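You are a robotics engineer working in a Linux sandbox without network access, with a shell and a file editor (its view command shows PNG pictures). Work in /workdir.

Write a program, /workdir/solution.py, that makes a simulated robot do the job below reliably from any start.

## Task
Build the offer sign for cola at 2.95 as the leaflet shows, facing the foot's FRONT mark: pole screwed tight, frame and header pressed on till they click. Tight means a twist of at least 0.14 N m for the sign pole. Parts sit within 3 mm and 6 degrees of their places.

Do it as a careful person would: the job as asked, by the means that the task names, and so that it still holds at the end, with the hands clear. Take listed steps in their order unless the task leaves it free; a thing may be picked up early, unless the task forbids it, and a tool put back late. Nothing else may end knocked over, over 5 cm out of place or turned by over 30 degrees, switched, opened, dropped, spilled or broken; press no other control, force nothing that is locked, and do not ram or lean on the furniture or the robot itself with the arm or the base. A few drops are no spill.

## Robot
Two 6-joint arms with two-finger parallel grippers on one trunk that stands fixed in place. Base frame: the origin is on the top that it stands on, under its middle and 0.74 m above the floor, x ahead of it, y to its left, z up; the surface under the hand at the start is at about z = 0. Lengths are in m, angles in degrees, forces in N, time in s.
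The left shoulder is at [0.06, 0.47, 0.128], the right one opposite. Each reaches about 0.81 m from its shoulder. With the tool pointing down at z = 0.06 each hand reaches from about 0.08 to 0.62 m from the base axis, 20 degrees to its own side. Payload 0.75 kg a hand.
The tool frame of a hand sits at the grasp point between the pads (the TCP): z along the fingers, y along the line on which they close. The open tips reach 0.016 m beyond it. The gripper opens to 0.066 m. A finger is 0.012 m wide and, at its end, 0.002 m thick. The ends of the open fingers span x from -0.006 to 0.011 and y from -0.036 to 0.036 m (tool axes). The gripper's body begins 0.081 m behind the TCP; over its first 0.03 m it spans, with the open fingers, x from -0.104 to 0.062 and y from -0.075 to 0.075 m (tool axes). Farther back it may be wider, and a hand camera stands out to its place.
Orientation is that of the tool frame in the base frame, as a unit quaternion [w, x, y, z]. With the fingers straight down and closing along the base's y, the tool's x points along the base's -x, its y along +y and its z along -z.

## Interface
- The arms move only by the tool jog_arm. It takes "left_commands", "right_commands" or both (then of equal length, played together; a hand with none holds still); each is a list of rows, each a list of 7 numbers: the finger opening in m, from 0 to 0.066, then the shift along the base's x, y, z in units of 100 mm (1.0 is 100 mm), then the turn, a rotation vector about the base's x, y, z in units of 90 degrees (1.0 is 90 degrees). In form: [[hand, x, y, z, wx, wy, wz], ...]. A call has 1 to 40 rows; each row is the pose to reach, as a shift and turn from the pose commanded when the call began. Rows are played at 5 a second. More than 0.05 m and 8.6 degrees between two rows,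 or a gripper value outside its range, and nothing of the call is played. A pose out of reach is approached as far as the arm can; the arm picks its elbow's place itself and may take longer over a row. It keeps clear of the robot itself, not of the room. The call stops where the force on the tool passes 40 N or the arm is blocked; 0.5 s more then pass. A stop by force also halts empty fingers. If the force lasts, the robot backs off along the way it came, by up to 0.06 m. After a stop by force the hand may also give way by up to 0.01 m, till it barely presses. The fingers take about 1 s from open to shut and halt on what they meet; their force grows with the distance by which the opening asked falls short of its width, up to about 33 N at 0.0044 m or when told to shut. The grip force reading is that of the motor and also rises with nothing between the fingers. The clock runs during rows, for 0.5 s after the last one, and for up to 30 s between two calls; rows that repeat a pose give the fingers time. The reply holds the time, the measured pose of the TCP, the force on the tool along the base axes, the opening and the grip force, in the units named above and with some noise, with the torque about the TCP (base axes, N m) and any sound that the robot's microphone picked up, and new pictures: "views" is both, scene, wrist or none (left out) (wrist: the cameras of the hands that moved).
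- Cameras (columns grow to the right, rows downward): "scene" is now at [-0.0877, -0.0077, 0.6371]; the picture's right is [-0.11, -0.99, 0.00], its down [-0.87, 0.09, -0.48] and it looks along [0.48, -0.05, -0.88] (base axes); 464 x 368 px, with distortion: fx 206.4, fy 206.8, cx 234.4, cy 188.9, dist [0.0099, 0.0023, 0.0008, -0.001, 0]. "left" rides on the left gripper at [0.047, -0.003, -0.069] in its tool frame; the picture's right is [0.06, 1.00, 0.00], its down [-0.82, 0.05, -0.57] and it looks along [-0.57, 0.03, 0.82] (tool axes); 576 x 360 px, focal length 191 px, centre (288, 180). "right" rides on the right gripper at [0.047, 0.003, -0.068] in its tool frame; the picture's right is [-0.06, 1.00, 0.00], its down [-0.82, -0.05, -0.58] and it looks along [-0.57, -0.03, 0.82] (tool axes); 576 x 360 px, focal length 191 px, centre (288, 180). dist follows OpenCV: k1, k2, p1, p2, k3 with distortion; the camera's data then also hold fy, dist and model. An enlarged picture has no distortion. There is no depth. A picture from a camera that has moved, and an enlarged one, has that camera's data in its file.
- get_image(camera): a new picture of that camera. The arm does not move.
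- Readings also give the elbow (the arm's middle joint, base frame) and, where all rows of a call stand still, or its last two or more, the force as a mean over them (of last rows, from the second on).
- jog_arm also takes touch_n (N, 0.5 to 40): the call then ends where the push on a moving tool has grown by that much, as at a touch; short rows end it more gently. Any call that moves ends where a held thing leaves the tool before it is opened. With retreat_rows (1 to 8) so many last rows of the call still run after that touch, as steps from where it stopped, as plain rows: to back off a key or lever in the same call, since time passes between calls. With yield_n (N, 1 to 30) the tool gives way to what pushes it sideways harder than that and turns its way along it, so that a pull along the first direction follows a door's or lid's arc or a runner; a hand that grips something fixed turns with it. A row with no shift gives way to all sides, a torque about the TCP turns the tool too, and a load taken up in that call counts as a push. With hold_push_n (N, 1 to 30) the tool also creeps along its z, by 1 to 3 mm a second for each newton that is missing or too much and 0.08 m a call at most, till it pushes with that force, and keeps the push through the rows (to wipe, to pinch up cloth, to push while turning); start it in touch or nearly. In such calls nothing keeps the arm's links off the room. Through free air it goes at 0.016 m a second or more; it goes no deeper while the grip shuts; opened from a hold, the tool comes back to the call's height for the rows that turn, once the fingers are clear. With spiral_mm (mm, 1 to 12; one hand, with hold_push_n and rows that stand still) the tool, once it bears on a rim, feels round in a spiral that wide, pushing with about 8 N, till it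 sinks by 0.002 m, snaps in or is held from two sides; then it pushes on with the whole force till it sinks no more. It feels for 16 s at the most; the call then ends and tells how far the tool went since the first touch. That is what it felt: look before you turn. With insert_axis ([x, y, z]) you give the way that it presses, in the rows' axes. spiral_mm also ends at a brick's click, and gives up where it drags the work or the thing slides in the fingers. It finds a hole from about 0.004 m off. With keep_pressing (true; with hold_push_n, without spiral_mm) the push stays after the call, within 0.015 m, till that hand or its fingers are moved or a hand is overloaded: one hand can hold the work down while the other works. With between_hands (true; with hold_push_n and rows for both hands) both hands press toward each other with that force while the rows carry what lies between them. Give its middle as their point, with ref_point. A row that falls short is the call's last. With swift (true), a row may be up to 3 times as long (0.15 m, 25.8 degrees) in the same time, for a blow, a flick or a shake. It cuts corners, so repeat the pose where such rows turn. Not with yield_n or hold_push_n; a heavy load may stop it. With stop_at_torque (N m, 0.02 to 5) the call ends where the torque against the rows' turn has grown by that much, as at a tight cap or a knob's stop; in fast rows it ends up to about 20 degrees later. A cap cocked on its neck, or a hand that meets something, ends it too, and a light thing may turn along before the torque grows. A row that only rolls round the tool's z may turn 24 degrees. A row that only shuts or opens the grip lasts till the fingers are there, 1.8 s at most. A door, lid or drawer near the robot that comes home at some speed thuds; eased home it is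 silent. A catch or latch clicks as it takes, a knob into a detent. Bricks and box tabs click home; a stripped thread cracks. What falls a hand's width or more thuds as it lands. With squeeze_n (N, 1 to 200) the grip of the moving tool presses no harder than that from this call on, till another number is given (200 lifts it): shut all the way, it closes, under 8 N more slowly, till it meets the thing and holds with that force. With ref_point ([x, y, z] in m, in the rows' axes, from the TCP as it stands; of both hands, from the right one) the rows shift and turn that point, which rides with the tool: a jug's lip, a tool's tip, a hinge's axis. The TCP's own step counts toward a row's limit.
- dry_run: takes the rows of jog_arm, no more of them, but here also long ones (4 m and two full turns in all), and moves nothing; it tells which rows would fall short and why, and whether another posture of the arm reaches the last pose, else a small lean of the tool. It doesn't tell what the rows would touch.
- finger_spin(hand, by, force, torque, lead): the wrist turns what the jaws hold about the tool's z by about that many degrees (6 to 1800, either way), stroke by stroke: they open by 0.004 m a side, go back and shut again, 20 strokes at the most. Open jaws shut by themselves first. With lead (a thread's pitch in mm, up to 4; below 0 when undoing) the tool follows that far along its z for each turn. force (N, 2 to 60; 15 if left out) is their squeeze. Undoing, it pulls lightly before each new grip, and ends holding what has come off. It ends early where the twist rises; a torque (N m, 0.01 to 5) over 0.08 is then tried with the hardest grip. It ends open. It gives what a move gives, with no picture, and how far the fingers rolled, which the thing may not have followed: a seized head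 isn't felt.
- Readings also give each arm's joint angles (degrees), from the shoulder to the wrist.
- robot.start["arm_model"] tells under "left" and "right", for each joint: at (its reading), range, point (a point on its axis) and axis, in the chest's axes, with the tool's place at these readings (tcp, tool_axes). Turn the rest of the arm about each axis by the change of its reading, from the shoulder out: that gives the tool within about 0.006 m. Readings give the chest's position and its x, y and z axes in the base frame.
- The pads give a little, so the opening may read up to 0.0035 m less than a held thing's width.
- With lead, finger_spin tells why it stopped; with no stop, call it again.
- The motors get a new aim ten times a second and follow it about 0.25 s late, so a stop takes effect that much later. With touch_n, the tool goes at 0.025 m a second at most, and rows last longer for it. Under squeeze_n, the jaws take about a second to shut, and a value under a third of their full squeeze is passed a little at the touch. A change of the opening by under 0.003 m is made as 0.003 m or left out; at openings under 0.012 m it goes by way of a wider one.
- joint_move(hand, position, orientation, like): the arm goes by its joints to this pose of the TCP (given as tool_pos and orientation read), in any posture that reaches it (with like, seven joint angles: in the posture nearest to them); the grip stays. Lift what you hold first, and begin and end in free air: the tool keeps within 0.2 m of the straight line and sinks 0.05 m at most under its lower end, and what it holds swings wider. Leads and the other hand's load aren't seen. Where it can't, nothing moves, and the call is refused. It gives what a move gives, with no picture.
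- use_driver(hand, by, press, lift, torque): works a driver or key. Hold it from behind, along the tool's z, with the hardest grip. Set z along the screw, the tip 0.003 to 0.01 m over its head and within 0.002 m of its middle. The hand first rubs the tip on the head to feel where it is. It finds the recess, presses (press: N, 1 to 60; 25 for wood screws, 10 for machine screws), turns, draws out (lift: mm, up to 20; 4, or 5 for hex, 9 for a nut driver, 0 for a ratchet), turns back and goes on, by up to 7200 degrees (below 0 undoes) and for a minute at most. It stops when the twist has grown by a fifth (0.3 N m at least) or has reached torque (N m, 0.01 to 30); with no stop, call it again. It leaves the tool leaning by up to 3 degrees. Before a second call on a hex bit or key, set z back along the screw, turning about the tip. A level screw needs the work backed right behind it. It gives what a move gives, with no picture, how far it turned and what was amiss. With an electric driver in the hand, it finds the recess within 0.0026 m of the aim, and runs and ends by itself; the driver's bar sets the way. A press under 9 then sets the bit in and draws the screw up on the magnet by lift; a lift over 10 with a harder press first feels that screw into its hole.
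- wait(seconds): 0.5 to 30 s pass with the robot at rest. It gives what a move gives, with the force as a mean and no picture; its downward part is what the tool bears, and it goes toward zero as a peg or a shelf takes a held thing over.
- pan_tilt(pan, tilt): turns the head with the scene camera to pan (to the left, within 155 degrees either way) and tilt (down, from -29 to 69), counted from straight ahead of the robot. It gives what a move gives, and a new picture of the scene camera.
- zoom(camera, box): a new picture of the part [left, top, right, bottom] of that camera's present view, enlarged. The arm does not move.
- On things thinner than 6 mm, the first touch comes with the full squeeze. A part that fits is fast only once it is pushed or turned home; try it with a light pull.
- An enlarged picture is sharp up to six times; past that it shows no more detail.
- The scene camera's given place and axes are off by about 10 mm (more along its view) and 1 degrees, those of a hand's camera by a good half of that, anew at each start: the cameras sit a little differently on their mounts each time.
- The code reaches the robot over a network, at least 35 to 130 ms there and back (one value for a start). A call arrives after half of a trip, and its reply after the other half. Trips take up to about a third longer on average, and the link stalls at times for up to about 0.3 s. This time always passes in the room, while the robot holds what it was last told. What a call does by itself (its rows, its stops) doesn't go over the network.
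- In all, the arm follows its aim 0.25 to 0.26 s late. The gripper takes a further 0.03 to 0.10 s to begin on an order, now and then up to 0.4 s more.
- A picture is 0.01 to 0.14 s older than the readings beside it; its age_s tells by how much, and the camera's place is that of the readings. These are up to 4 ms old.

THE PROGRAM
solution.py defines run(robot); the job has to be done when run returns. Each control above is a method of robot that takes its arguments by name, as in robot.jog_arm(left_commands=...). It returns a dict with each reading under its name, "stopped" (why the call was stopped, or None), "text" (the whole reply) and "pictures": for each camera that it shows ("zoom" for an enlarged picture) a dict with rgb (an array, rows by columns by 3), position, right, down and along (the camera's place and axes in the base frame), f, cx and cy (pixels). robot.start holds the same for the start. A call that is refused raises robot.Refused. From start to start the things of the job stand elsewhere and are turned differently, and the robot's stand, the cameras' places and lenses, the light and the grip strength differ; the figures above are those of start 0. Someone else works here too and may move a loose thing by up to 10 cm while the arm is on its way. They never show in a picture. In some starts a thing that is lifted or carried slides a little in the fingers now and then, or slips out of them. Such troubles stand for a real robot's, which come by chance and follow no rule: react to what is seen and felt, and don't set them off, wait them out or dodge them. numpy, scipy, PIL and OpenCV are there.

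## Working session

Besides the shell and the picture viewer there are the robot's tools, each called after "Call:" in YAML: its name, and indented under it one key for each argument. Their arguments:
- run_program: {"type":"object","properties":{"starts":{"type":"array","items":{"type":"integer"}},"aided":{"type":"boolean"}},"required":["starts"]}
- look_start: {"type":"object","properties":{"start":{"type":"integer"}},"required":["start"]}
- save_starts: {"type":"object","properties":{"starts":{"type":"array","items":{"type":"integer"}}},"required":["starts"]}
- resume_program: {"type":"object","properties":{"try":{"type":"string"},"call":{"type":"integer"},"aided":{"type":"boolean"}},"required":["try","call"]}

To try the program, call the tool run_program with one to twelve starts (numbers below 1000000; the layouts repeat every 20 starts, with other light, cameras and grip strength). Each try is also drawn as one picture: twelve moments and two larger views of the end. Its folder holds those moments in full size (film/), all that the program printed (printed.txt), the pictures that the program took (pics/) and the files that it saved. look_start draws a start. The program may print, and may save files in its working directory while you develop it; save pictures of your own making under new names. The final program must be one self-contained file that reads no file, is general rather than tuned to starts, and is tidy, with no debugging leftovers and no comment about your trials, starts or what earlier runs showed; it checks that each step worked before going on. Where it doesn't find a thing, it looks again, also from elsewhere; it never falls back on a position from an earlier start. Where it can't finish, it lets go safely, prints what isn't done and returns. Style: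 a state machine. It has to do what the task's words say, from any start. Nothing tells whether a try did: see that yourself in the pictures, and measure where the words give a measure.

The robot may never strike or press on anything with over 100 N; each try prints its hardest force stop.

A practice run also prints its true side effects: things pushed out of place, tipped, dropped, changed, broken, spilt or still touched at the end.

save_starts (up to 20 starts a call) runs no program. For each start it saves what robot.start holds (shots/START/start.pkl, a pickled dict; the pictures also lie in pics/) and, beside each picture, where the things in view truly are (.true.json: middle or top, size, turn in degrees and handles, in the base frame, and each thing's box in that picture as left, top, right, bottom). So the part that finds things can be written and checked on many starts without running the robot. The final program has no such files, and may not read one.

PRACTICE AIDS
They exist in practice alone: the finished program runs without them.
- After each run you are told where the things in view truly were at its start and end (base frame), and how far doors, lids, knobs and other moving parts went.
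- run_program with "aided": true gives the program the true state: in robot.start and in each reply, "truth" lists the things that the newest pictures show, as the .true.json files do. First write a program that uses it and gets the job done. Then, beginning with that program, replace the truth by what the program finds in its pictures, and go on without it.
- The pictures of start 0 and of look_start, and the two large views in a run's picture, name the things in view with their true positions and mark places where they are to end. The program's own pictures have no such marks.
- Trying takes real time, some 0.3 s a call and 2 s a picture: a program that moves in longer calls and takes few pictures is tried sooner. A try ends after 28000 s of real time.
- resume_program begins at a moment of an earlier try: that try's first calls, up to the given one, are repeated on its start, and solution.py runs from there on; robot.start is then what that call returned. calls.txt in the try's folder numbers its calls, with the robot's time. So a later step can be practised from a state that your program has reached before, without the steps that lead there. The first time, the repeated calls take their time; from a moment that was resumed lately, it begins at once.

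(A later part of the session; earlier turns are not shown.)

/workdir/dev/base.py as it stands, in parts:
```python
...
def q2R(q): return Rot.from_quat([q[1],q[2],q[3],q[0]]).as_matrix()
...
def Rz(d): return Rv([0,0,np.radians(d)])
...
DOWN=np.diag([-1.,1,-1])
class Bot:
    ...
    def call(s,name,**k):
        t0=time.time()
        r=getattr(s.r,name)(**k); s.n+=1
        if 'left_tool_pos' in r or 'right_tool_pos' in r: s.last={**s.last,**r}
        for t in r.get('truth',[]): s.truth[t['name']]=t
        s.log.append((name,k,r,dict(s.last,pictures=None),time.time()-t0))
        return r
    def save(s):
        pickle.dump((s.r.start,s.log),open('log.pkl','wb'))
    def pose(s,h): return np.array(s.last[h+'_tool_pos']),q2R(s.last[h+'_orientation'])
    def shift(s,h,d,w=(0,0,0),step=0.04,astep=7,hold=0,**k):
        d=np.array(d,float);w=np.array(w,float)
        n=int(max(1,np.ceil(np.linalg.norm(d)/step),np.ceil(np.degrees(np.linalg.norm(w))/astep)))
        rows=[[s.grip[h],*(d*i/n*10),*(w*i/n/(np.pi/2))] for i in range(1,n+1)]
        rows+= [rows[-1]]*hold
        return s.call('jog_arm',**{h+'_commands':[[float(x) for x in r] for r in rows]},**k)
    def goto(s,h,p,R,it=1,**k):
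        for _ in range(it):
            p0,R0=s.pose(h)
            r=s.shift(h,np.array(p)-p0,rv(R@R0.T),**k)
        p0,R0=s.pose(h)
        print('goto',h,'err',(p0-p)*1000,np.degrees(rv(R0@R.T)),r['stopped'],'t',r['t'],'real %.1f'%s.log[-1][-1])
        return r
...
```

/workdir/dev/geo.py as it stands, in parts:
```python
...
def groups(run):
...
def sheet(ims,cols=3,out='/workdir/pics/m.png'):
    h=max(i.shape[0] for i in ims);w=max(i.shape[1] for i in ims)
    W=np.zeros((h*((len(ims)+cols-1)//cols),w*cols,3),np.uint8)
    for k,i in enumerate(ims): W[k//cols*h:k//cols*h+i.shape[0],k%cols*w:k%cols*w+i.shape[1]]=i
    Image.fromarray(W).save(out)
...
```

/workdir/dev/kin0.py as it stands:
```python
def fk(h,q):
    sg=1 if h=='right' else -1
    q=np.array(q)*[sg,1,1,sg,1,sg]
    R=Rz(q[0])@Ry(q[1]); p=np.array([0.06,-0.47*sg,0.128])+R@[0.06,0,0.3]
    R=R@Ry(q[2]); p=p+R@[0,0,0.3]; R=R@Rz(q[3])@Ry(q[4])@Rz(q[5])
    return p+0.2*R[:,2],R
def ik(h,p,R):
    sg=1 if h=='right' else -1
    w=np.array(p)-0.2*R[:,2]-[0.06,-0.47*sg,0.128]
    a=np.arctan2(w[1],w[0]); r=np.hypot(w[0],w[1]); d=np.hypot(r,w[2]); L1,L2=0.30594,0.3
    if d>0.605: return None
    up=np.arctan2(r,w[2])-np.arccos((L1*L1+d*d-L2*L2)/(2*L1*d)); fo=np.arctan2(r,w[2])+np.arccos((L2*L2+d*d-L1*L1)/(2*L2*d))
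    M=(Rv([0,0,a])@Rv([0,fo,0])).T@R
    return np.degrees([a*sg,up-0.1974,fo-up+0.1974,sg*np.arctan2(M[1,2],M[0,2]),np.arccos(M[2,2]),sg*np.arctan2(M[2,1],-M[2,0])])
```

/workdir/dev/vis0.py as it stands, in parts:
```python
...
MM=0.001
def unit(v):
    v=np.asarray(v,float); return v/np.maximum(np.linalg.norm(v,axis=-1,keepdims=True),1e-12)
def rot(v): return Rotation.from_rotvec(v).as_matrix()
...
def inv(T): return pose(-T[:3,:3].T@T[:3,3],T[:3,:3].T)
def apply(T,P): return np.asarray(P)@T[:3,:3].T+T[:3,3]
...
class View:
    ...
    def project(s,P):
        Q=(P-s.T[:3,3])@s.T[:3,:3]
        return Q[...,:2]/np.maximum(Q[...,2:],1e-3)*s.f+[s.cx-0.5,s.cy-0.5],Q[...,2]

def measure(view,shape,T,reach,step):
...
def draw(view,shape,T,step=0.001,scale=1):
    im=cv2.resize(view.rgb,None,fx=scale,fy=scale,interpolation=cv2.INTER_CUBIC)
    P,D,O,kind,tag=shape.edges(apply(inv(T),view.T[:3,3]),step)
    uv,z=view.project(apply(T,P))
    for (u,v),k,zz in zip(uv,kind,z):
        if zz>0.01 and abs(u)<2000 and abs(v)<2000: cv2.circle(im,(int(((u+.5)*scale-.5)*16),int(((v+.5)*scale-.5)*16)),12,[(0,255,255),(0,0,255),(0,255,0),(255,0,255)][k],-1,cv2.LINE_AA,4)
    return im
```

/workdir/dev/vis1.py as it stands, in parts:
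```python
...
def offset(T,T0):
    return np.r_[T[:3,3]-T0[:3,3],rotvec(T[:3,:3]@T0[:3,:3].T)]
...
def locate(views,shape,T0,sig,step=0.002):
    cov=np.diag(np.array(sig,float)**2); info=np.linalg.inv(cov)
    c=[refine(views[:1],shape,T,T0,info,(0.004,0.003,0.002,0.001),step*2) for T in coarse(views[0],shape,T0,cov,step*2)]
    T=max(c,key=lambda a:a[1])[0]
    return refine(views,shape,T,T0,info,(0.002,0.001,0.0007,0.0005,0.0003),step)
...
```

```bash
cd /workdir; cat dev/geo.py dev/mont.py dev/e5.py dev/e4.py dev/g8.py; cat shots/13/pics/*scene*.true.json | head -c 3000; ls shots/13/pics
```

```text
import sys; sys.path.insert(0,'/workdir/dev')
from vis0 import *
import pickle
from PIL import Image
from scipy.optimize import least_squares
np.set_printoptions(precision=3,suppress=True,linewidth=200)
def groups(run):
    st,log=pickle.load(open(f'/workdir/runs/{run}/log.pkl','rb'))
    G=[]
    for i,(name,k,r,last,dt) in enumerate(log):
        if name in('jog_arm','joint_move'): G.append([])
        for c,p in r.get('pictures',{}).items():
            if not G: G.append([])
            G[-1].append((i+1,k.get('camera',c) if c=='zoom' else c,c,p,last))
    return st,[g for g in G if g]
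def sheet(ims,cols=3,out='/workdir/pics/m.png'):
    h=max(i.shape[0] for i in ims);w=max(i.shape[1] for i in ims)
    W=np.zeros((h*((len(ims)+cols-1)//cols),w*cols,3),np.uint8)
    for k,i in enumerate(ims): W[k//cols*h:k//cols*h+i.shape[0],k%cols*w:k%cols*w+i.shape[1]]=i
    Image.fromarray(W).save(out)
def tagpoints(sh,tag):
    P=np.zeros((len(tag),3));b=tag[:,0].astype(int)
    k=b<100; P[k]=sh.lo[b[k]]+tag[k,1:]*(sh.hi[b[k]]-sh.lo[b[k]])
    k=(b>=100)&(b<200)
    if k.any():
        c=sh.cyls[b[k]-100]; P[k]=np.c_[tag[k,1:3]*c[:,:1],c[:,1]+tag[k,3]*(c[:,2]-c[:,1])]
    k=b>=200
    if k.any():
        c=(np.array(sh.marks)*MM)[b[k]-200]; P[k]=np.c_[c[:,0]+tag[k,1]*(c[:,1]-c[:,0]),c[:,2]+tag[k,2]*(c[:,3]-c[:,2]),c[:,4]]
    return P
def fitdims(make,par,sets,reaches,prior=1.0):
    names=list(par)
    for reach in reaches:
        sh=make(par); M=[[m for m in(measure(v,sh,T,reach,0.001) for v in vs) if m] for vs,T in sets]
        for ms in M:
            for m in ms: m['d']=m['P']-tagpoints(sh,m['tag'])
        def upd(x,i): return pose(sets[i][1][:3,3]+x[len(names)+6*i:][:3]*MM,rot(x[len(names)+6*i:][3:6]*0.01)@sets[i][1][:3,:3])
        def res(x):
            s2=make({n:par[n]+x[i] for i,n in enumerate(names)}); out=[x[:len(names)]*prior*0.3]
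            for i,ms in enumerate(M):
                T=upd(x,i)
                for m in ms:
                    uv,_=m['view'].project(apply(T,tagpoints(s2,m['tag'])+m['d']))
                    out.append((((uv-m['uv'])*m['n']).sum(1)-m['off'])*np.sqrt(m['w']))
            return np.concatenate(out)
        r=least_squares(res,np.zeros(len(names)+6*len(sets)),loss='cauchy',f_scale=max(0.6,reach*2000),max_nfev=15)
        par={n:par[n]+r.x[i] for i,n in enumerate(names)}
        sets=[(vs,upd(r.x,i)) for i,(vs,T) in enumerate(sets)]
    return par,sets
import sys,glob
from PIL import Image, ImageDraw
def mont(files,out,cols=3,scale=1.0,gamma=1.0):
    ims=[Image.open(f).convert('RGB') for f in files]
    w=int(max(i.width for i in ims)*scale);h=int(max(i.height for i in ims)*scale)
    W=Image.new('RGB',(w*cols,h*((len(ims)+cols-1)//cols)))
    for k,(i,f) in enumerate(zip(ims,files)):
        i=i.resize((int(i.width*scale),int(i.height*scale)),Image.LANCZOS)
        if gamma!=1: i=i.point(lambda v:255*(v/255)**gamma)
        ImageDraw.Draw(i).text((3,3),f.split('/')[-1],fill=(0,255,0))
        W.paste(i,((k%cols)*w,(k//cols)*h))
    W.save(out)
if __name__=='__main__':
    a=sys.argv
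    mont(a[4:],'/workdir/pics/m.png',int(a[1]),float(a[2]),float(a[3]))
def run(robot):
    b=Bot(robot); h='right'
    try:
        b.goto('left',[0.3,0.45,0.25],DOWN)
        b.goto(h,np.array([0.25,0.0,0.19]),DOWN,it=2)
        qc=ik(h,*b.pose(h))
        for j,st in ((3,.1),(4,.1),(5,.2),(0,.08),(2,.15),(1,.15)):
            q0=ik(h,*b.pose(h));out=[];oth=0
            for d in [1]*10+[-1]*14:
                q1=qc.copy();q1[j]+=d*st
                p0,R0=fk(h,qc);p1,R1=fk(h,q1);qc=q1
                b.shift(h,p1-p0,rv(R1@R0.T))
                dq=ik(h,*b.pose(h))-q0;out.append(dq[j])
            print('J',j,st,' '.join('%.2f'%x for x in out),'| others',dq.round(2))
    finally: b.save()
def run(robot):
    b=Bot(robot); rng=np.random.default_rng(1); h='right'
    def rows(L,**k):
        return b.call('jog_arm',**{h+'_commands':[[0.066,*[float(x) for x in np.array(r[:3])*10],*[float(x) for x in (np.array(r[3:])/(np.pi/2) if len(r)>3 else (0,0,0))]] for r in L]},**k)
    def err():
        p1,R1=b.pose(h); return np.r_[p-p1,rv(R@R1.T)]
    def show(tag):
        e=err(); print(tag,(e[:3]*1000).round(1),np.degrees(e[3:]).round(1),b.last[h+'_force'],b.last['t'])
    try:
        b.goto('left',[0.3,0.45,0.25],DOWN)
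        p=np.array([0.25,0.0,0.17]);R=DOWN
        b.goto(h,p,R,it=2)
        p0=p-[0.06,-0.47,0];rad=np.r_[p0[:2],0]/np.linalg.norm(p0[:2]);tan=np.cross([0,0,1],rad)
        off=np.r_[np.array([0,0,0.015])+tan*0.01,0,0,0.05]
        def approach(c,sl):
            o2=off*[0,0,.6,0,0,0]
            return [c+off,c+off,c+o2,*[c+o2*(1-(i+1)/sl) for i in range(sl)]]
        for sl in(1,5):
            for i in range(3): rows(approach(np.zeros(6),sl)); show(f'A{sl} same')
            for i in range(5): rows(approach(err()*0.9,sl)); show(f'A{sl} ilc')
        for i in range(4): rows([[0,0,-0.001]]); show('down 1')
        for amp,n in((0.012,10),(0.012,24)):
            def dither(c):
                d=np.r_[rad*0.3+tan*0.7+[0,0,1],0,0,0]*amp+np.r_[0,0,0,rad*.02+[0,0,.02]]
                return [c+d*(-1)**i*(1-i/n) for i in range(n+1)]
            for i in range(2): rows(dither(np.zeros(6))); show(f'D{n} same')
            for i in range(5): rows(dither(err()*0.9)); show(f'D{n} ilc')
        for i in range(3): b.call('wait',seconds=3); show('wait')
    finally: b.save()
from g4 import *
for run in sys.argv[1:]:
    st,log=pickle.load(open(f'/workdir/runs/{run}/log.pkl','rb'))
    T0,out=pickle.load(open(f'err_{run}.pkl','rb'))
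    Z=[(l,log[i-1]) for i,l in enumerate(log) if l[0]=='zoom']
    for h in('left','right'):
        D=[]
        for (l,lw),o in zip(Z,out):
            if not o['wide'] or o['h']!=h or o['q']<.6: continue
            v=View(l[2]['pictures']['zoom']);finger_mask(v,h,l[3])
            m=measure(v,FOOT,o['T'],0.0007,0.003);k=m['kind']>=2
            q=np.array(o['last'][h+'_joint angles'])[[0,1,3,4,5,6]];F,ax,pt,tau=feats(h,q)
            D.append((v,m['P'][k],(m['uv']+m['n']*m['off'][:,None])[k],m['n'][k],m['w'][k],q,tau,inv(F[6])@v.T))
        def res(x,use,each=False):
            out=[]
            for v,P,uv,n,w,q,tau,E in D:
                sg=1 if h=='right' else -1
                dq=x[:6].copy();dq[1:5]+=x[15:19]*tau[1:5]*[1,1,sg,1]
                C=chain(h,q+dq)[6]@E@pose(x[6:9]*MM,rot(np.radians(x[9:12])))
                Q=apply(inv(C)@moved(T0,np.r_[x[12:14]*MM,0,0,0,np.radians(x[14])]),P);p=Q[:,:2]/Q[:,2:]
                p=p*(1+use[0]*x[19]*.01+use[1]*x[20]*.01*(p**2).sum(1)[:,None])+use[2]*x[21:23]*.01
                out.append(((p*v.f+[v.cx-.5,v.cy-.5]-uv)*n).sum(1)*np.sqrt(w))
            if each: return np.array([np.sqrt(np.mean(o**2)) for o in out])
            return np.concatenate(out+[x*np.r_[[1]*6,[.3]*3,[3]*3,[4]*3,[2]*4,[.5]*4]])
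        for use in((0,0,0),(1,0,0),(1,1,1)):
            r=least_squares(res,np.zeros(23),args=(use,),loss='soft_l1',max_nfev=12)
            print(run,h,use,'rms px %.2f'%np.sqrt(np.mean(r.fun**2)),'off',r.x[:6].round(1),'eye',r.x[6:12].round(1),'g',r.x[15:19].round(2),'lens',r.x[19:].round(2))
        print(res(r.x,use,True).round(1))
{"time_s": 0.0, "things": [{"name": "sign foot", "centre": [0.263, 0.002, 0.016], "size": [0.16, 0.1, 0.031], "yaw": -63.0, "tilt": 0, "foot_top_z": [0.0, 0.031], "box": [213, 145, 269, 187]}, {"name": "cola tile", "centre": [0.353, -0.239, 0.043], "size": [0.066, 0.004, 0.066], "yaw": -122.0, "tilt": 0, "foot_top_z": [0.01, 0.076], "box": [305, 127, 329, 148]}, {"name": "number two tile", "centre": [0.258, -0.288, 0.043], "size": [0.032, 0.004, 0.066], "yaw": -122.0, "tilt": 0, "foot_top_z": [0.01, 0.076], "box": [327, 157, 344, 171]}, {"name": "number nine tile", "centre": [0.223, -0.24, 0.043], "size": [0.032, 0.004, 0.066], "yaw": -122.0, "tilt": 0, "foot_top_z": [0.01, 0.076], "box": [313, 166, 330, 181]}, {"name": "number five tile", "centre": [0.313, -0.2, 0.043], "size": [0.032, 0.004, 0.066], "yaw": -122.0, "tilt": 0, "foot_top_z": [0.01, 0.076], "box": [298, 140, 313, 156]}, {"name": "sign pole", "centre": [0.139, 0.091, 0.037], "size": [0.029, 0.029, 0.074], "yaw": -94.0, "tilt": 0, "foot_top_z": [0.0, 0.074], "box": [205, 190, 216, 205]}, {"name": "price frame", "centre": [0.207, 0.282, 0.042], "size": [0.204, 0.024, 0.085], "yaw": -67.0, "tilt": 0, "foot_top_z": [0.0, 0.085], "box": [108, 155, 185, 192]}, {"name": "sign header", "centre": [0.34, 0.227, 0.019], "size": [0.212, 0.016, 0.038], "yaw": -114.0, "tilt": 0, "foot_top_z": [0.0, 0.038], "box": [147, 126, 205, 158]}, {"name": "number three tile", "centre": [0.255, -0.19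, 0.043], "size": [0.032, 0.004, 0.066], "yaw": -122.0, "tilt": 0, "foot_top_z": [0.01, 0.076], "box": [296, 157, 310, 170]}, {"name": "number seven tile", "centre": [0.285, -0.244, 0.043], "size": [0.032, 0.004, 0.066], "yaw": -122.0, "tilt": 0, "foot_top_z": [0.01, 0.076], "box": [313, 148, 328, 163]}, {"name": "tea tile", "centre": [0.311, -0.307, 0.043], "size": [0.066, 0.004, 0.066], "yaw": -122.0, "tilt": 0, "foot_top_z": [0.01, 0.076], "box": [326, 139, 353, 160]}, {"name": "tile holder", "centre": [0.285, -0.244, 0.011], "size": [0.17, 0.15, 0.022], "yaw": -122.0, "tilt": 0, "foot_top_z": [0.0, 0.022], "box": [281, 132, 351, 194]}, {"name": "leaflet", "centre": [0.574, -0.053, 0.133], "size": [0.42, 0.193, 0.265], "yaw": -101.0, "tilt": 0, "foot_top_z": [0.0, 0.265], "box": [198, 1, 328, 126]}]}000_left.json
000_left.png
000_left.true.json
000_right.json
000_right.png
000_right.true.json
000_scene.json
000_scene.png
000_scene.true.json
```

Call:
look_start:
  start: 13

```text
t: 0.0
left_tool_pos: [0.342, 0.0848, 0.2125]
left_orientation: [-0.004, 0.003, 1.0, 0.007]
left_force: [0.1, -0.5, -0.2]
left_torque: [0.01, 0.03, 0.0]
left_width: 0.0659
left_finger_force: 0.0
left_joint angles: [53.8, 25.6, 0.0, 56.9, 0.0, 98.5, 53.4]
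left_elbow: [0.1679, 0.3221, 0.373]
right_tool_pos: [0.3106, -0.1678, 0.2535]
right_orientation: [-0.004, -0.003, 1.0, -0.005]
right_force: [0.9, 0.4, 0.2]
right_torque: [0.05, -0.02, -0.01]
right_width: 0.0659
right_finger_force: 0.1
right_joint angles: [50.3, 7.4, 0.0, 75.8, 0.0, 97.6, 50.0]
right_elbow: [0.1221, -0.395, 0.4181]
chest position: [-0.0, 0.0001, 0.128]
chest axes: [[1.0, -0.0002, 0.0], [0.0002, 1.0, 0.0], [0.0, 0.0, 1.0]]
head pan, tilt: [2.4, 67.3]
pictures: runs/008_start13/pics/000_scene.png, runs/008_start13/pics/000_right.png, runs/008_start13/pics/000_left.png
```

View /workdir/runs/008_start13/pics/000_scene.png

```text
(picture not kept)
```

```bash
cd /workdir; cat > /tmp/a.py <<'E'
import sys; sys.path.insert(0,'/workdir/dev')
from geo import *
st,G=groups('004_start0')
for gi,g in enumerate(G):
    print(gi,[(i,cam,c,round(p['f'])) for i,cam,c,p,l in g],g[0][4]['left_width'],g[0][4]['right_width'])
E
python3 /tmp/a.py; cat dev/e2.py | tail -25
```

```text
0 [(2, 'left', 'left', 191)] 0.0659 0.0659
1 [(3, 'left', 'left', 191), (4, 'left', 'zoom', 888), (5, 'left', 'zoom', 875), (6, 'left', 'zoom', 862)] 0.0659 0.0659
2 [(8, 'left', 'left', 191)] 0.0659 0.0659
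3 [(9, 'left', 'left', 191), (10, 'left', 'zoom', 433)] 0.0659 0.0659
4 [(11, 'left', 'left', 191)] 0.0659 0.0659
5 [(12, 'left', 'left', 191), (13, 'left', 'zoom', 611)] 0.0659 0.0659
6 [(17, 'right', 'right', 191)] 0.0659 0.0659
7 [(18, 'right', 'right', 191), (19, 'right', 'zoom', 1146)] 0.0659 0.0659
8 [(21, 'right', 'right', 191)] 0.0659 0.0659
9 [(22, 'right', 'right', 191), (23, 'right', 'zoom', 1146), (24, 'right', 'zoom', 527)] 0.0659 0.0659
10 [(27, 'scene', 'scene', 206), (27, 'right', 'right', 191)] 0.0659 0.0659
11 [(28, 'scene', 'scene', 206), (28, 'right', 'right', 191), (29, 'right', 'zoom', 356), (30, 'right', 'zoom', 802)] 0.0659 0.0659
12 [(33, 'right', 'zoom', 356), (34, 'right', 'zoom', 802)] 0.0659 0.0659
        b.goto(h,[0.25,0.2,0.2],DOWN)
        R=Rz(-124+0)@DOWN
        b.goto(h,[0.25,0.3,0.25],DOWN)
        h='right'
        R=Rz(146)@Ry(-35)@DOWN
        b.goto(h,[0.3,-0.05,0.2],Rz(146)@DOWN)
        r=b.goto(h,view_pose(h,c,R,0.2,[-0.5,0,0.9]),R,it=2,views='wrist')
        b.zoom_at(h,c,0.05,r['pictures'][h])
        b.goto(h,[0.3,-0.05,0.2],Rz(146)@DOWN)
        c=np.array(T['sign foot']['centre'])
        R=Rz(80)@Ry(-35)@DOWN
        r=b.goto(h,view_pose(h,c,R,0.2,[-0.5,0,0.9]),R,it=2,views='wrist')
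        b.zoom_at(h,c,0.05,r['pictures'][h])
        b.zoom_at(h,c,0.11,r['pictures'][h])
        # fingers of the left seen by the right
        R=Rz(90)@Ry(-50)@DOWN
        P=np.array([0.28,0.08,0.22])
        b.goto('left',P,Rz(-90)@DOWN,it=2)
        r=b.goto(h,view_pose(h,P+[0,0,0.05],R,0.25,[-0.5,0,0.9]),R,it=2,views='both')
        b.zoom_at(h,P+[0,0,0.07],0.2,r['pictures'][h])
        b.zoom_at(h,P+[0,0,0.03],0.09,r['pictures'][h])
        b.goto('left',P,DOWN,it=2)
        b.zoom_at(h,P+[0,0,0.07],0.2,r['pictures'][h])
        b.zoom_at(h,P+[0,0,0.03],0.09,r['pictures'][h])
    finally: b.save()
```

```bash
cd /workdir; cat > dev/e6.py <<'E'
def run(robot):
    b=Bot(robot)
    try:
        for h,sg in (('left',1),('right',-1)):
            b.goto(h,[0.40,0.47*sg,0.16],Rz(60*sg)@DOWN)
            for w in (0.066,0.045,0.025,0.008,0.0):
                b.grip[h]=w
                b.shift(h,[0,0,0],hold=2)
                print(h,w,b.last[h+'_width'],b.last[h+'_finger_force'])
                b.call('zoom',camera=h,box=[168,130,408,280])
            b.grip[h]=0.066
            b.shift(h,[0,0,0],hold=2,views='wrist')
    finally: b.save()
E
cat dev/base.py dev/kin0.py dev/e6.py > solution.py
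```

```text
(no output)
```

Call:
run_program:
  starts: [13]

```text
start 13: the program ran to its end; ended at 25 s after 24 calls; force stops 0; side effects: none; picture: runs/009_start13/film.png
truly, at the start (base frame, m): sign foot middle [0.263, 0.002, 0.016], turned -63.0 degrees; cola tile middle [0.353, -0.239, 0.043], turned -122.0 degrees; number two tile middle [0.258, -0.288, 0.043], turned -122.0 degrees; number nine tile middle [0.223, -0.24, 0.043], turned -122.0 degrees; number five tile middle [0.313, -0.2, 0.043], turned -122.0 degrees; sign pole middle [0.139, 0.091, 0.037], turned -94.0 degrees; price frame middle [0.207, 0.282, 0.042], turned -67.0 degrees; sign header middle [0.34, 0.227, 0.019], turned -114.0 degrees; number three tile middle [0.255, -0.19, 0.043], turned -122.0 degrees; number seven tile middle [0.285, -0.244, 0.043], turned -122.0 degrees; tea tile middle [0.311, -0.307, 0.043], turned -122.0 degrees; tile holder middle [0.285, -0.244, 0.011], turned -122.0 degrees; leaflet middle [0.574, -0.053, 0.133], turned -101.0 degrees
truly, at the end (base frame, m): sign foot middle [0.263, 0.002, 0.016], turned -63.0 degrees; cola tile middle [0.353, -0.239, 0.043], turned -122.0 degrees; number two tile middle [0.258, -0.288, 0.043], turned -122.0 degrees; number nine tile middle [0.223, -0.24, 0.043], turned -122.0 degrees; number five tile middle [0.313, -0.2, 0.043], turned -122.0 degrees; sign pole middle [0.139, 0.091, 0.037], turned -94.0 degrees; price frame middle [0.207, 0.282, 0.042], turned -67.0 degrees; sign header middle [0.34, 0.227, 0.019], turned -114.0 degrees; tea tile middle [0.311, -0.307, 0.043], turned -122.0 degrees; number seven tile middle [0.285, -0.244, 0.043], turned -122.0 degrees;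 tile holder middle [0.285, -0.244, 0.011], turned -122.0 degrees; number three tile middle [0.255, -0.19, 0.043], turned -122.0 degrees
goto left err [-1.   0.   5.4] [ 0.0727 -0.3552 -0.0978] None t 2.7 real 1.6
left 0.066 0.0659 0.1
left 0.045 0.045 0.0
left 0.025 0.025 0.0
left 0.008 0.008 0.0
left 0.0 0.0 23.6
goto right err [-1.7  0.2  4.6] [-0.2446 -0.6528  0.2544] None t 15.2 real 1.4
right 0.066 0.0659 0.1
right 0.045 0.045 0.1
right 0.025 0.025 0.0
right 0.008 0.008 0.0
right 0.0 0.0 23.5
```

```bash
cd /workdir; ls runs/009_start13/pics/*.png; python3 dev/mont.py 3 0.9 0.6 runs/009_start13/pics/*zoom*.png
```

```text
runs/009_start13/pics/000_left.png
runs/009_start13/pics/000_right.png
runs/009_start13/pics/000_scene.png
runs/009_start13/pics/003_zoom.png
runs/009_start13/pics/006_zoom.png
runs/009_start13/pics/008_zoom.png
runs/009_start13/pics/010_zoom.png
runs/009_start13/pics/012_zoom.png
runs/009_start13/pics/014_left.png
runs/009_start13/pics/018_zoom.png
runs/009_start13/pics/020_zoom.png
runs/009_start13/pics/022_zoom.png
runs/009_start13/pics/024_zoom.png
runs/009_start13/pics/027_zoom.png
runs/009_start13/pics/028_right.png
```

View /workdir/pics/m.png

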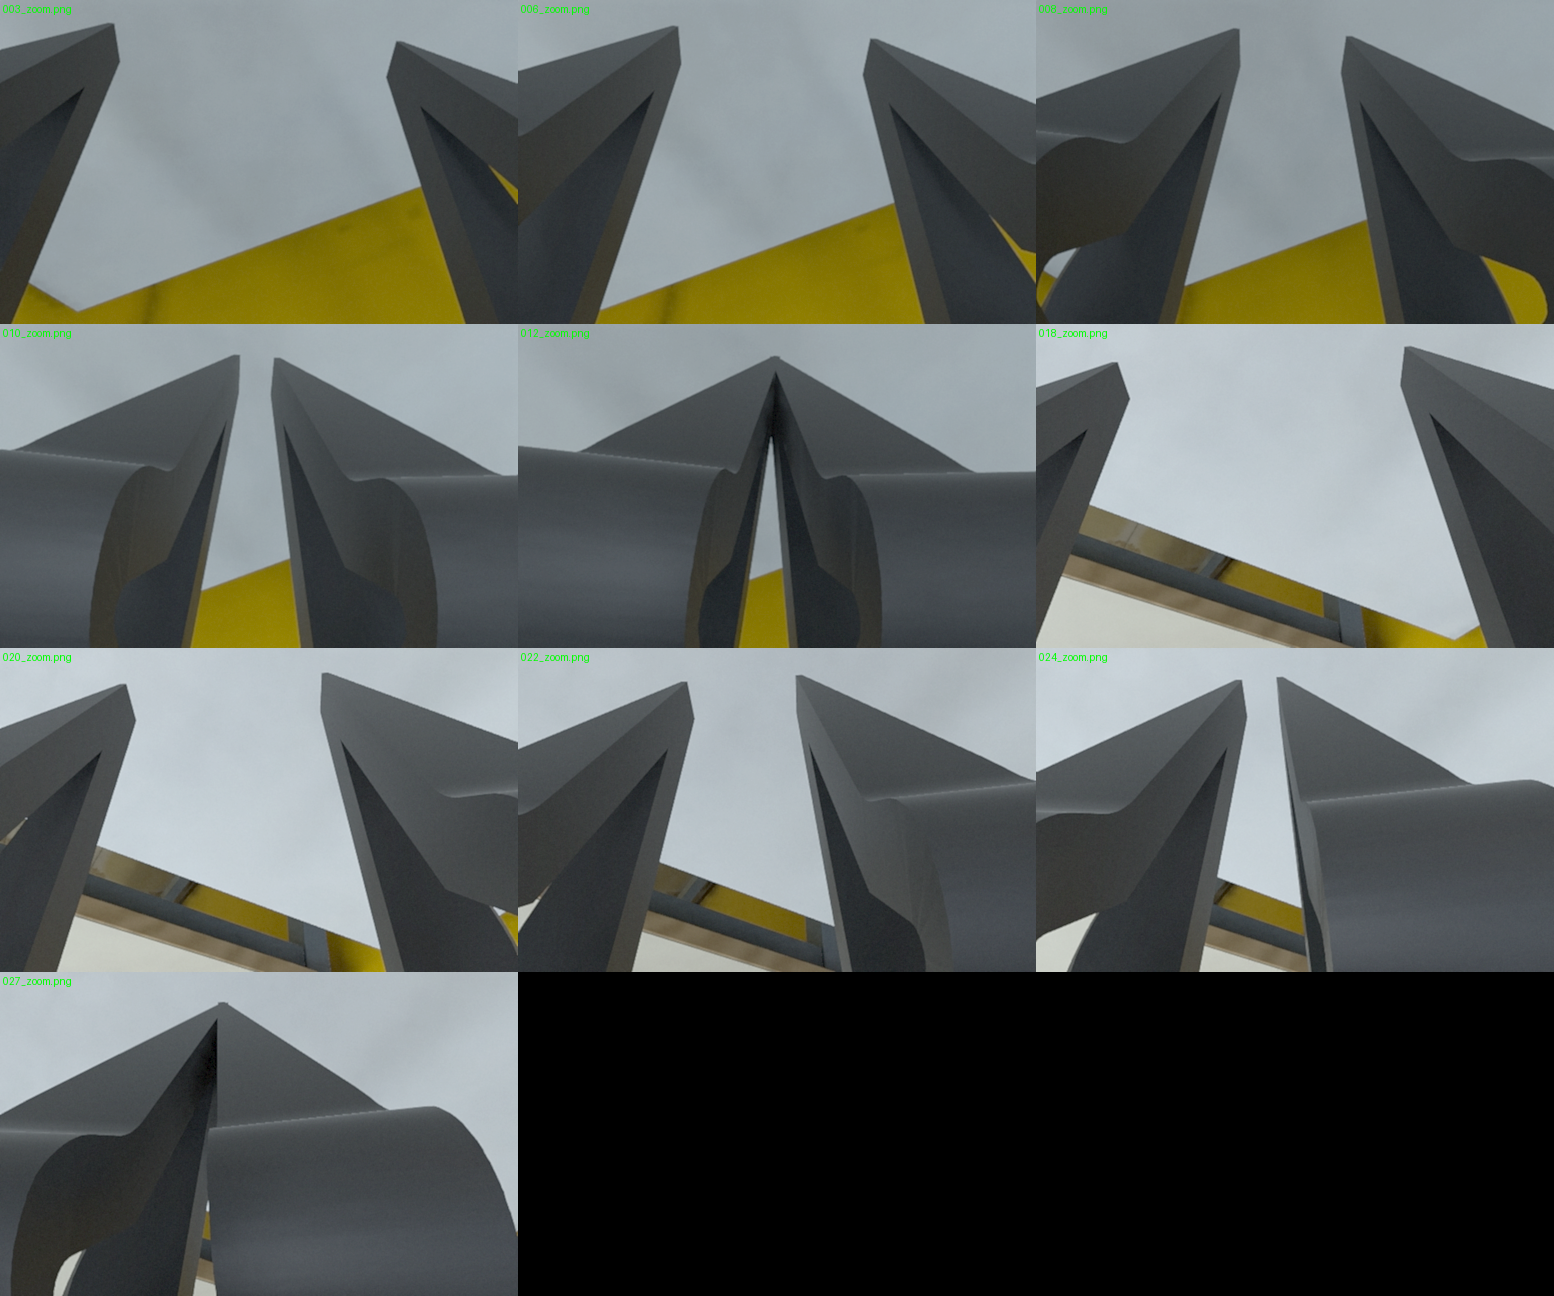

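```bash
cd /workdir; cat runs/009_start13/pics/003_zoom.json; echo; cat > dev/g9.py <<'E'
from geo import *
from base import q2R
st,log=pickle.load(open('/workdir/runs/009_start13/log.pkl','rb'))
D=[(k['camera'],r['pictures']['zoom'],last) for name,k,r,last,dt in log if name=='zoom' and last[k['camera']+'_width']>0.005]
# hand-picked corners (montage px /0.9): top corner L, lower corner L, top corner R, lower corner R
pick={0:[(114,23),(119,62),(397,41),(386,78)],1:[(678-518,26),(681-518,65),(871-518,38),(863-518,76)],2:[(1239-1036,29),(1240-1036,67),(1346-1036,36),(1341-1036,74)],
4:[(1117-1036,362-324),(1130-1036,399-324),(1405-1036,347-324),(1400-1036,386-324)],5:[(126,684-648),(136,721-648),(322,673-648),(321,712-648)],6:[(687-518,682-648),(694-518,719-648),(797-518,675-648),(796-518,714-648)]}
class Wire:
    tint=(-.33,-.33,-.33)
    def __init__(s,p,w):
        s.seg=[]
        for sg in(-1,1):
            m=np.array([1,sg,1.]); o=np.array([0,sg*w/2,0])
            c1=np.array([p['x1'],p['y1'],16.]);c2=np.array([p['x2'],p['y2'],p['z2']]);c0=np.array([p['x1'],p['t'],16.])
            for A,B,O in((c1,c2,(0,-1,0.5)),(c0,c0+25*np.array([p['ax'],p['ay'],-1]),(1,1,1)),(c2,c2+40*np.array([p['cx'],p['cy'],-1]),(-1,-1,0))):
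                s.seg.append((A*m*MM+o,B*m*MM+o,np.array(O)*m))
    def points(s,tag):
        A=np.array([a for a,b,o in s.seg])[tag[:,0].astype(int)];B=np.array([b for a,b,o in s.seg])[tag[:,0].astype(int)]
        return A+tag[:,1:2]*(B-A)
    def edges(s,eye,step):
        tag=np.array([(i,f) for i,(a,b,o) in enumerate(s.seg) for f in np.linspace(.12,.88,14)])
        i=tag[:,0].astype(int)
        return s.points(tag),unit(np.array([b-a for a,b,o in s.seg]))[i],unit(np.array([o for a,b,o in s.seg]))[i],np.full(len(i),2),tag
V=[]
for h,p,last in D:
    Tt=pose(last[h+'_tool_pos'],q2R(last[h+'_orientation'])); v=View(p); v.T=inv(Tt)@v.T; V.append((h,v,last[h+'_width']))
def Th(x,h):
    e=x[:6] if h=='left' else x[6:12]
    return pose(e[:3]*MM,rot(np.radians(e[3:])))
def res(x):
    out=[x[:12]*np.tile([.05]*3+[1]*3,2)]
    for i,pts in pick.items():
        h,v,w=V[i]
        P=np.array([(x[12],-w/2/MM,16),(-x[12],-w/2/MM,16),(x[12],w/2/MM,16),(-x[12],w/2/MM,16)])*MM
        out.append((v.project(apply(Th(x,h),P))[0]-np.array(pts)/0.9).ravel())
    return np.concatenate(out)
r=least_squares(res,np.r_[np.zeros(12),6.]);print(r.x,np.std(r.fun))
x=r.x[:12];par=dict(x1=r.x[12],x2=-r.x[12],y1=0,y2=0,z2=16,t=1,ax=0.33,ay=0.42,cx=-0.2,cy=0.05)
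names=list(par);p0=dict(par)
for reach in(.004,.003,.002,.001,.0005,.0003,.0002):
    M=[measure(v,Wire(par,w),Th(x,h),reach,0) for h,v,w in V]
    def res(y):
        p=dict(zip(names,y[12:]));out=[y[:12]*np.tile([.02]*3+[2]*3,2),[(p['x1']+p['x2'])*10,(p['z2']-16)*3],[(p[n]-p0[n])*.01 for n in names]]
        for (h,v,w),m in zip(V,M):
            uv=v.project(apply(Th(y,h),Wire(p,w).points(m['tag'])))[0]
            out.append((((uv-m['uv'])*m['n']).sum(1)-m['off'])*np.sqrt(m['w']))
        return np.concatenate(out)
    r=least_squares(res,np.r_[x,[par[n] for n in names]],loss='cauchy',f_scale=reach*2000);x=r.x[:12];par=dict(zip(names,r.x[12:]))
    print(reach,np.median(np.abs(r.fun)).round(2),x.round(2),{k:round(float(a),3) for k,a in par.items()})
sheet([draw(v,Wire(par,w),Th(x,h)) for h,v,w in V[::2]],2)
E
cd dev; python3 g9.py
```

```text
{"position": [0.378, 0.4281, 0.2327], "right": [-0.8929, 0.4502, -0.0041], "down": [0.365, 0.7291, 0.579], "along": [0.2636, 0.5156, -0.8153], "f": 458.5, "cx": 288.0, "cy": 120.0, "age_s": 0.084}
[ 0.095  -1.3362  4.3017 -0.5103 -0.352   0.2674  2.4018 -6.1532  3.7215  1.414   0.6352  0.8908  5.0599] 0.5696684945803304
0.004 0.25 [ 0.3  -1.17  4.59 -0.01 -0.56  0.41  2.63 -6.63  3.78  0.39  0.41  0.63] {'x1': 4.971, 'x2': -4.971, 'y1': 0.001, 'y2': -0.076, 'z2': 15.931, 't': 1.584, 'ax': 0.187, 'ay': 0.483, 'cx': -0.342, 'cy': 0.093}
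0.003 0.28 [ 0.21 -1.15  4.59  0.04 -0.51  0.42  2.54 -6.69  3.78  0.24  0.48  0.56] {'x1': 4.906, 'x2': -4.906, 'y1': 0.001, 'y2': -0.062, 'z2': 15.981, 't': 1.655, 'ax': 0.202, 'ay': 0.423, 'cx': -0.358, 'cy': 0.098}
0.002 0.27 [ 0.2  -1.15  4.59  0.04 -0.49  0.41  2.53 -6.68  3.78  0.25  0.49  0.57] {'x1': 4.909, 'x2': -4.909, 'y1': -0.001, 'y2': -0.06, 'z2': 15.998, 't': 1.646, 'ax': 0.2, 'ay': 0.431, 'cx': -0.357, 'cy': 0.098}
0.001 0.26 [ 0.21 -1.15  4.61  0.03 -0.47  0.41  2.54 -6.68  3.8   0.23  0.46  0.52] {'x1': 4.929, 'x2': -4.929, 'y1': 0.001, 'y2': -0.06, 'z2': 15.984, 't': 1.569, 'ax': 0.2, 'ay': 0.43, 'cx': -0.355, 'cy': 0.097}
0.0005 0.2 [ 0.3  -1.15  4.6   0.03 -0.69  0.41  2.65 -6.7   3.79  0.    0.29  0.35] {'x1': 4.968, 'x2': -4.968, 'y1': 0.002, 'y2': -0.067, 'z2': 15.97, 't': 1.374, 'ax': 0.192, 'ay': 0.439, 'cx': -0.361, 'cy': 0.099}
0.0003 0.16 [ 0.42 -1.15  4.56  0.02 -1.03  0.41  2.79 -6.72  3.68 -0.18  0.07  0.23] {'x1': 4.97, 'x2': -4.97, 'y1': -0.001, 'y2': -0.08, 'z2': 15.981, 't': 1.31, 'ax': 0.184, 'ay': 0.446, 'cx': -0.372, 'cy': 0.1}
0.0002 0.15 [ 0.44 -1.15  4.53  0.02 -1.08  0.41  2.81 -6.73  3.63 -0.27  0.03  0.17] {'x1': 4.956, 'x2': -4.956, 'y1': -0.005, 'y2': -0.084, 'z2': 15.987, 't': 1.363, 'ax': 0.184, 'ay': 0.445, 'cx': -0.375, 'cy': 0.101}
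```

View /workdir/pics/m.png

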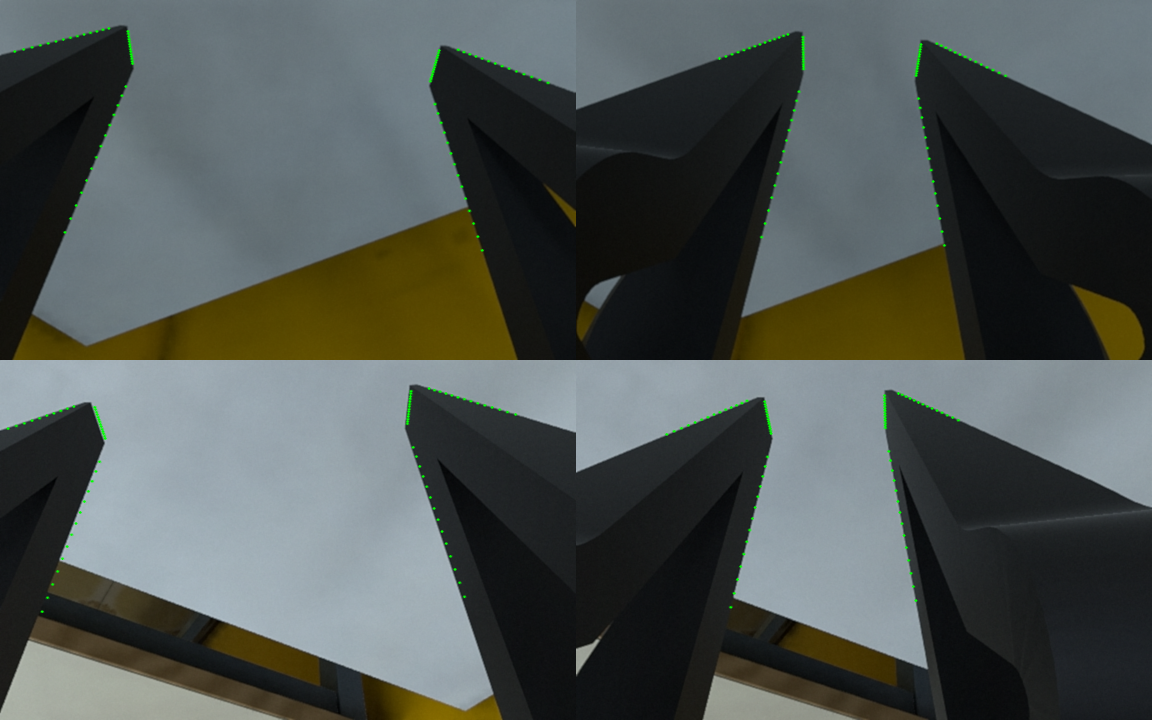

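```bash
cd /workdir/dev; cat > g10.py <<'E'
exec(open('g9.py').read().split("x=r.x[:12];par")[0])
x0=r.x[:12]
ims=[]
for hh in('left','right'):
    x=x0.copy();par=dict(x1=5,x2=-5,y1=0,y2=0,z2=16,t=1.4,ax=0.2,ay=0.44,cx=-0.33,cy=0.1)
    names=list(par);p0=dict(par);VV=[a for a in V if a[0]==hh]
    for reach in(.004,.003,.002,.001,.0005,.0003,.0002):
        M=[measure(v,Wire(par,w),Th(x,h),reach,0) for h,v,w in VV]
        def res(y):
            p=dict(zip(names,y[12:]));out=[y[:12]*np.tile([.02]*3+[.5]*3,2),[(p['x1']+p['x2'])*10,(p['z2']-16)*3],[(p[n]-p0[n])*.01 for n in names]]
            for (h,v,w),m in zip(VV,M):
                uv=v.project(apply(Th(y,h),Wire(p,w).points(m['tag'])))[0]
                out.append((((uv-m['uv'])*m['n']).sum(1)-m['off'])*np.sqrt(m['w']))
            return np.concatenate(out)
        r=least_squares(res,np.r_[x,[par[n] for n in names]],loss='cauchy',f_scale=reach*2000);x=r.x[:12];par=dict(zip(names,r.x[12:]))
    print(reach,np.median(np.abs(r.fun)).round(2),x.round(2),{k:round(float(a),3) for k,a in par.items()})
    for m in M: print([ (round(float(np.mean(m['off'][m['tag'][:,0]==i])),1),round(float(np.mean(m['w'][m['tag'][:,0]==i])),1)) for i in range(6)])
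    ims+=[draw(v,Wire(par,w),Th(x,h)) for h,v,w in VV[::2]]
sheet(ims,2)
E
python3 g10.py
```

```text
[ 0.095  -1.3362  4.3017 -0.5103 -0.352   0.2674  2.4018 -6.1532  3.7215  1.414   0.6352  0.8908  5.0599] 0.5696684945803304
0.0002 0.13 [ 0.12 -1.15  4.43  0.02 -0.02  0.41 -0.    0.   -0.    0.   -0.    0.  ] {'x1': 4.929, 'x2': -4.929, 'y1': -0.054, 'y2': -0.079, 'z2': 15.995, 't': 1.635, 'ax': 0.205, 'ay': 0.444, 'cx': -0.355, 'cy': 0.1}
[(0.1, 0.9), (0.2, 0.8), (0.2, 0.9), (-0.2, 0.9), (0.0, 0.8), (-0.2, 0.9)]
[(0.2, 0.9), (0.2, 0.7), (0.3, 0.9), (-0.0, 0.9), (-0.1, 0.7), (-0.1, 0.9)]
[(-0.6, 0.9), (0.1, 0.6), (-0.2, 0.9), (0.5, 0.9), (-0.6, 0.7), (0.3, 0.9)]
[(-0.1, 0.9), (0.3, 0.5), (0.1, 0.9), (0.1, 0.9), (-0.3, 0.6), (-0.4, 0.9)]
0.0002 0.19 [ 0.    0.    0.    0.    0.    0.    2.85 -6.64  3.85  0.07 -0.17  0.32] {'x1': 5.07, 'x2': -5.07, 'y1': 0.025, 'y2': -0.063, 'z2': 15.987, 't': 1.016, 'ax': 0.179, 'ay': 0.439, 'cx': -0.351, 'cy': 0.094}
[(-2.1, 0.9), (0.3, 0.9), (-1.0, 0.8), (0.8, 0.9), (0.2, 0.7), (1.7, 0.7)]
[(0.0, 0.9), (-0.2, 0.8), (0.2, 0.9), (-0.5, 0.9), (0.7, 0.6), (0.4, 0.9)]
[(0.3, 0.9), (-0.6, 0.7), (0.0, 0.9), (-0.3, 0.9), (0.2, 0.5), (0.1, 0.8)]
[(0.1, 0.9), (-0.6, 0.6), (-0.9, 0.9), (0.2, 0.9), (-0.1, 0.5), (-0.1, 0.8)]
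```

```bash
cd /workdir/dev; cat > g11.py <<'E'
src=open('g9.py').read()
exec(src.split("st,log")[0]); exec("class Wire"+src.split("class Wire")[1].split("V=[]")[0])
from vis1 import *
par=dict(x1=5,x2=-5,y1=0,y2=-.05,z2=16,t=1.4,ax=0.195,ay=0.44,cx=-0.353,cy=0.098)
out={'left':[],'right':[]}
for n in range(20):
    st=pickle.load(open(f'/workdir/shots/{n}/start.pkl','rb'))
    for h in out:
        Tt=pose(st[h+'_tool_pos'],q2R(st[h+'_orientation'])); v=View(st['pictures'][h]); v.T=inv(Tt)@v.T
        T,q,g,H=locate([v],Wire(par,st[h+'_width']),np.eye(4),[.005]*3+[.008]*3)
        if q>.6: out[h].append(offset(T,np.eye(4))*np.r_[[1e3]*3,[57.3]*3])
for h in out:
    a=np.array(out[h]);print(h,len(a),a.mean(0),a.std(0)); print(a[:,:3].T.round(1))
E
python3 g11.py; python3 g8.py 005_start0 005_start3 005_start11 | grep "(0, 0, 0)"
```

```text
left 20 [ 3.5454 -0.1592  0.3611  0.1198 -0.0208 -0.0166] [4.8114 2.3942 4.8345 0.1371 0.078  0.178 ]
[[  3.   10.2  -6.6  10.   11.4   8.7   4.4   4.2  -3.2  -0.2   6.8   6.5   3.1   0.6  -2.2   5.6  -2.4   2.2   1.3   7.6]
 [ -0.8   2.5  -1.8  -1.9  -0.9  -2.8  -0.3   3.6  -0.3  -1.3  -6.5  -2.7   0.8  -0.4   0.8  -0.1   2.    1.8   0.3   4.5]
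 [  4.4  -0.1   2.7  -1.   -3.7  -5.1   1.7   6.   12.2   1.2  -5.3  -6.  -10.6   4.    0.3   1.4   1.8   1.8   3.1  -1.7]]
right 20 [ 3.0276 -0.4367  1.4987 -0.0382  0.0245 -0.0691] [5.1943 4.4082 4.2136 0.1973 0.0868 0.253 ]
[[ 7.5  4.2  8.8 -0.   0.1 14.  -0.9  4.6  2.9 -5.9 -1.4  8.4  9.1  2.1  3.5  5.9 -3.4  7.3 -0.2 -6.2]
 [-3.6  4.3  0.3 -5.7 -1.  -1.8  5.3  0.6 -5.4 -1.1  8.9  7.  -6.8 -7.4  1.1 -3.6 -2.4  1.2 -1.9  3.4]
 [-2.5 -1.7  3.3 -2.4 -3.   1.3  1.6  6.7  1.7  6.3  0.4  1.6 -5.8  2.8 -1.5 -4.   7.9  0.2  9.9  7.1]]
005_start0 left (0, 0, 0) rms px 0.43 off [ 0.3 -0.4 -0.  -0.7  0.7  2.8] eye [ 1.5  0.4 -1.7  0.1 -0.5  0.2] g [-0.01 -0.06  0.86  0.7 ] lens [0. 0. 0. 0.]
005_start0 right (0, 0, 0) rms px 0.54 off [ 0.4  0.6 -0.3 -0.1 -0.2 -2.3] eye [1.8 2.2 3.8 0.2 0.8 0.6] g [-0.04 -0.1  -0.1  -0.02] lens [0. 0. 0. 0.]
005_start3 left (0, 0, 0) rms px 1.07 off [ 0.1  0.9 -0.4 -1.5  1.4  1.8] eye [-1.1  2.3  8.7 -0.3  0.2 -0.9] g [-0.06 -0.02  0.02 -0.02] lens [0. 0. 0. 0.]
005_start3 right (0, 0, 0) rms px 0.92 off [ 1.2  0.1  0.9  0.1 -2.8  2.2] eye [ 4.  -6.5 -0.7 -0.7  0.8 -0.4] g [-0.01 -0.34  0.23  0.63] lens [0. 0. 0. 0.]
005_start11 left (0, 0, 0) rms px 0.98 off [-0.3  0.1 -0.2 -1.5  2.1  0.9] eye [ 1.   0.3  5.7  0.5  1.  -1.3] g [ 0.    0.17 -0.2  -0.23] lens [0. 0. 0. 0.]
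005_start11 right (0, 0, 0) rms px 0.89 off [ 0.5  0.4 -0.4  1.4 -1.9 -4.5] eye [-7.7  7.5  4.1  0.6 -0.1  0.8] g [-0.01 -0.13 -0.08  0.47] lens [0. 0. 0. 0.]
```

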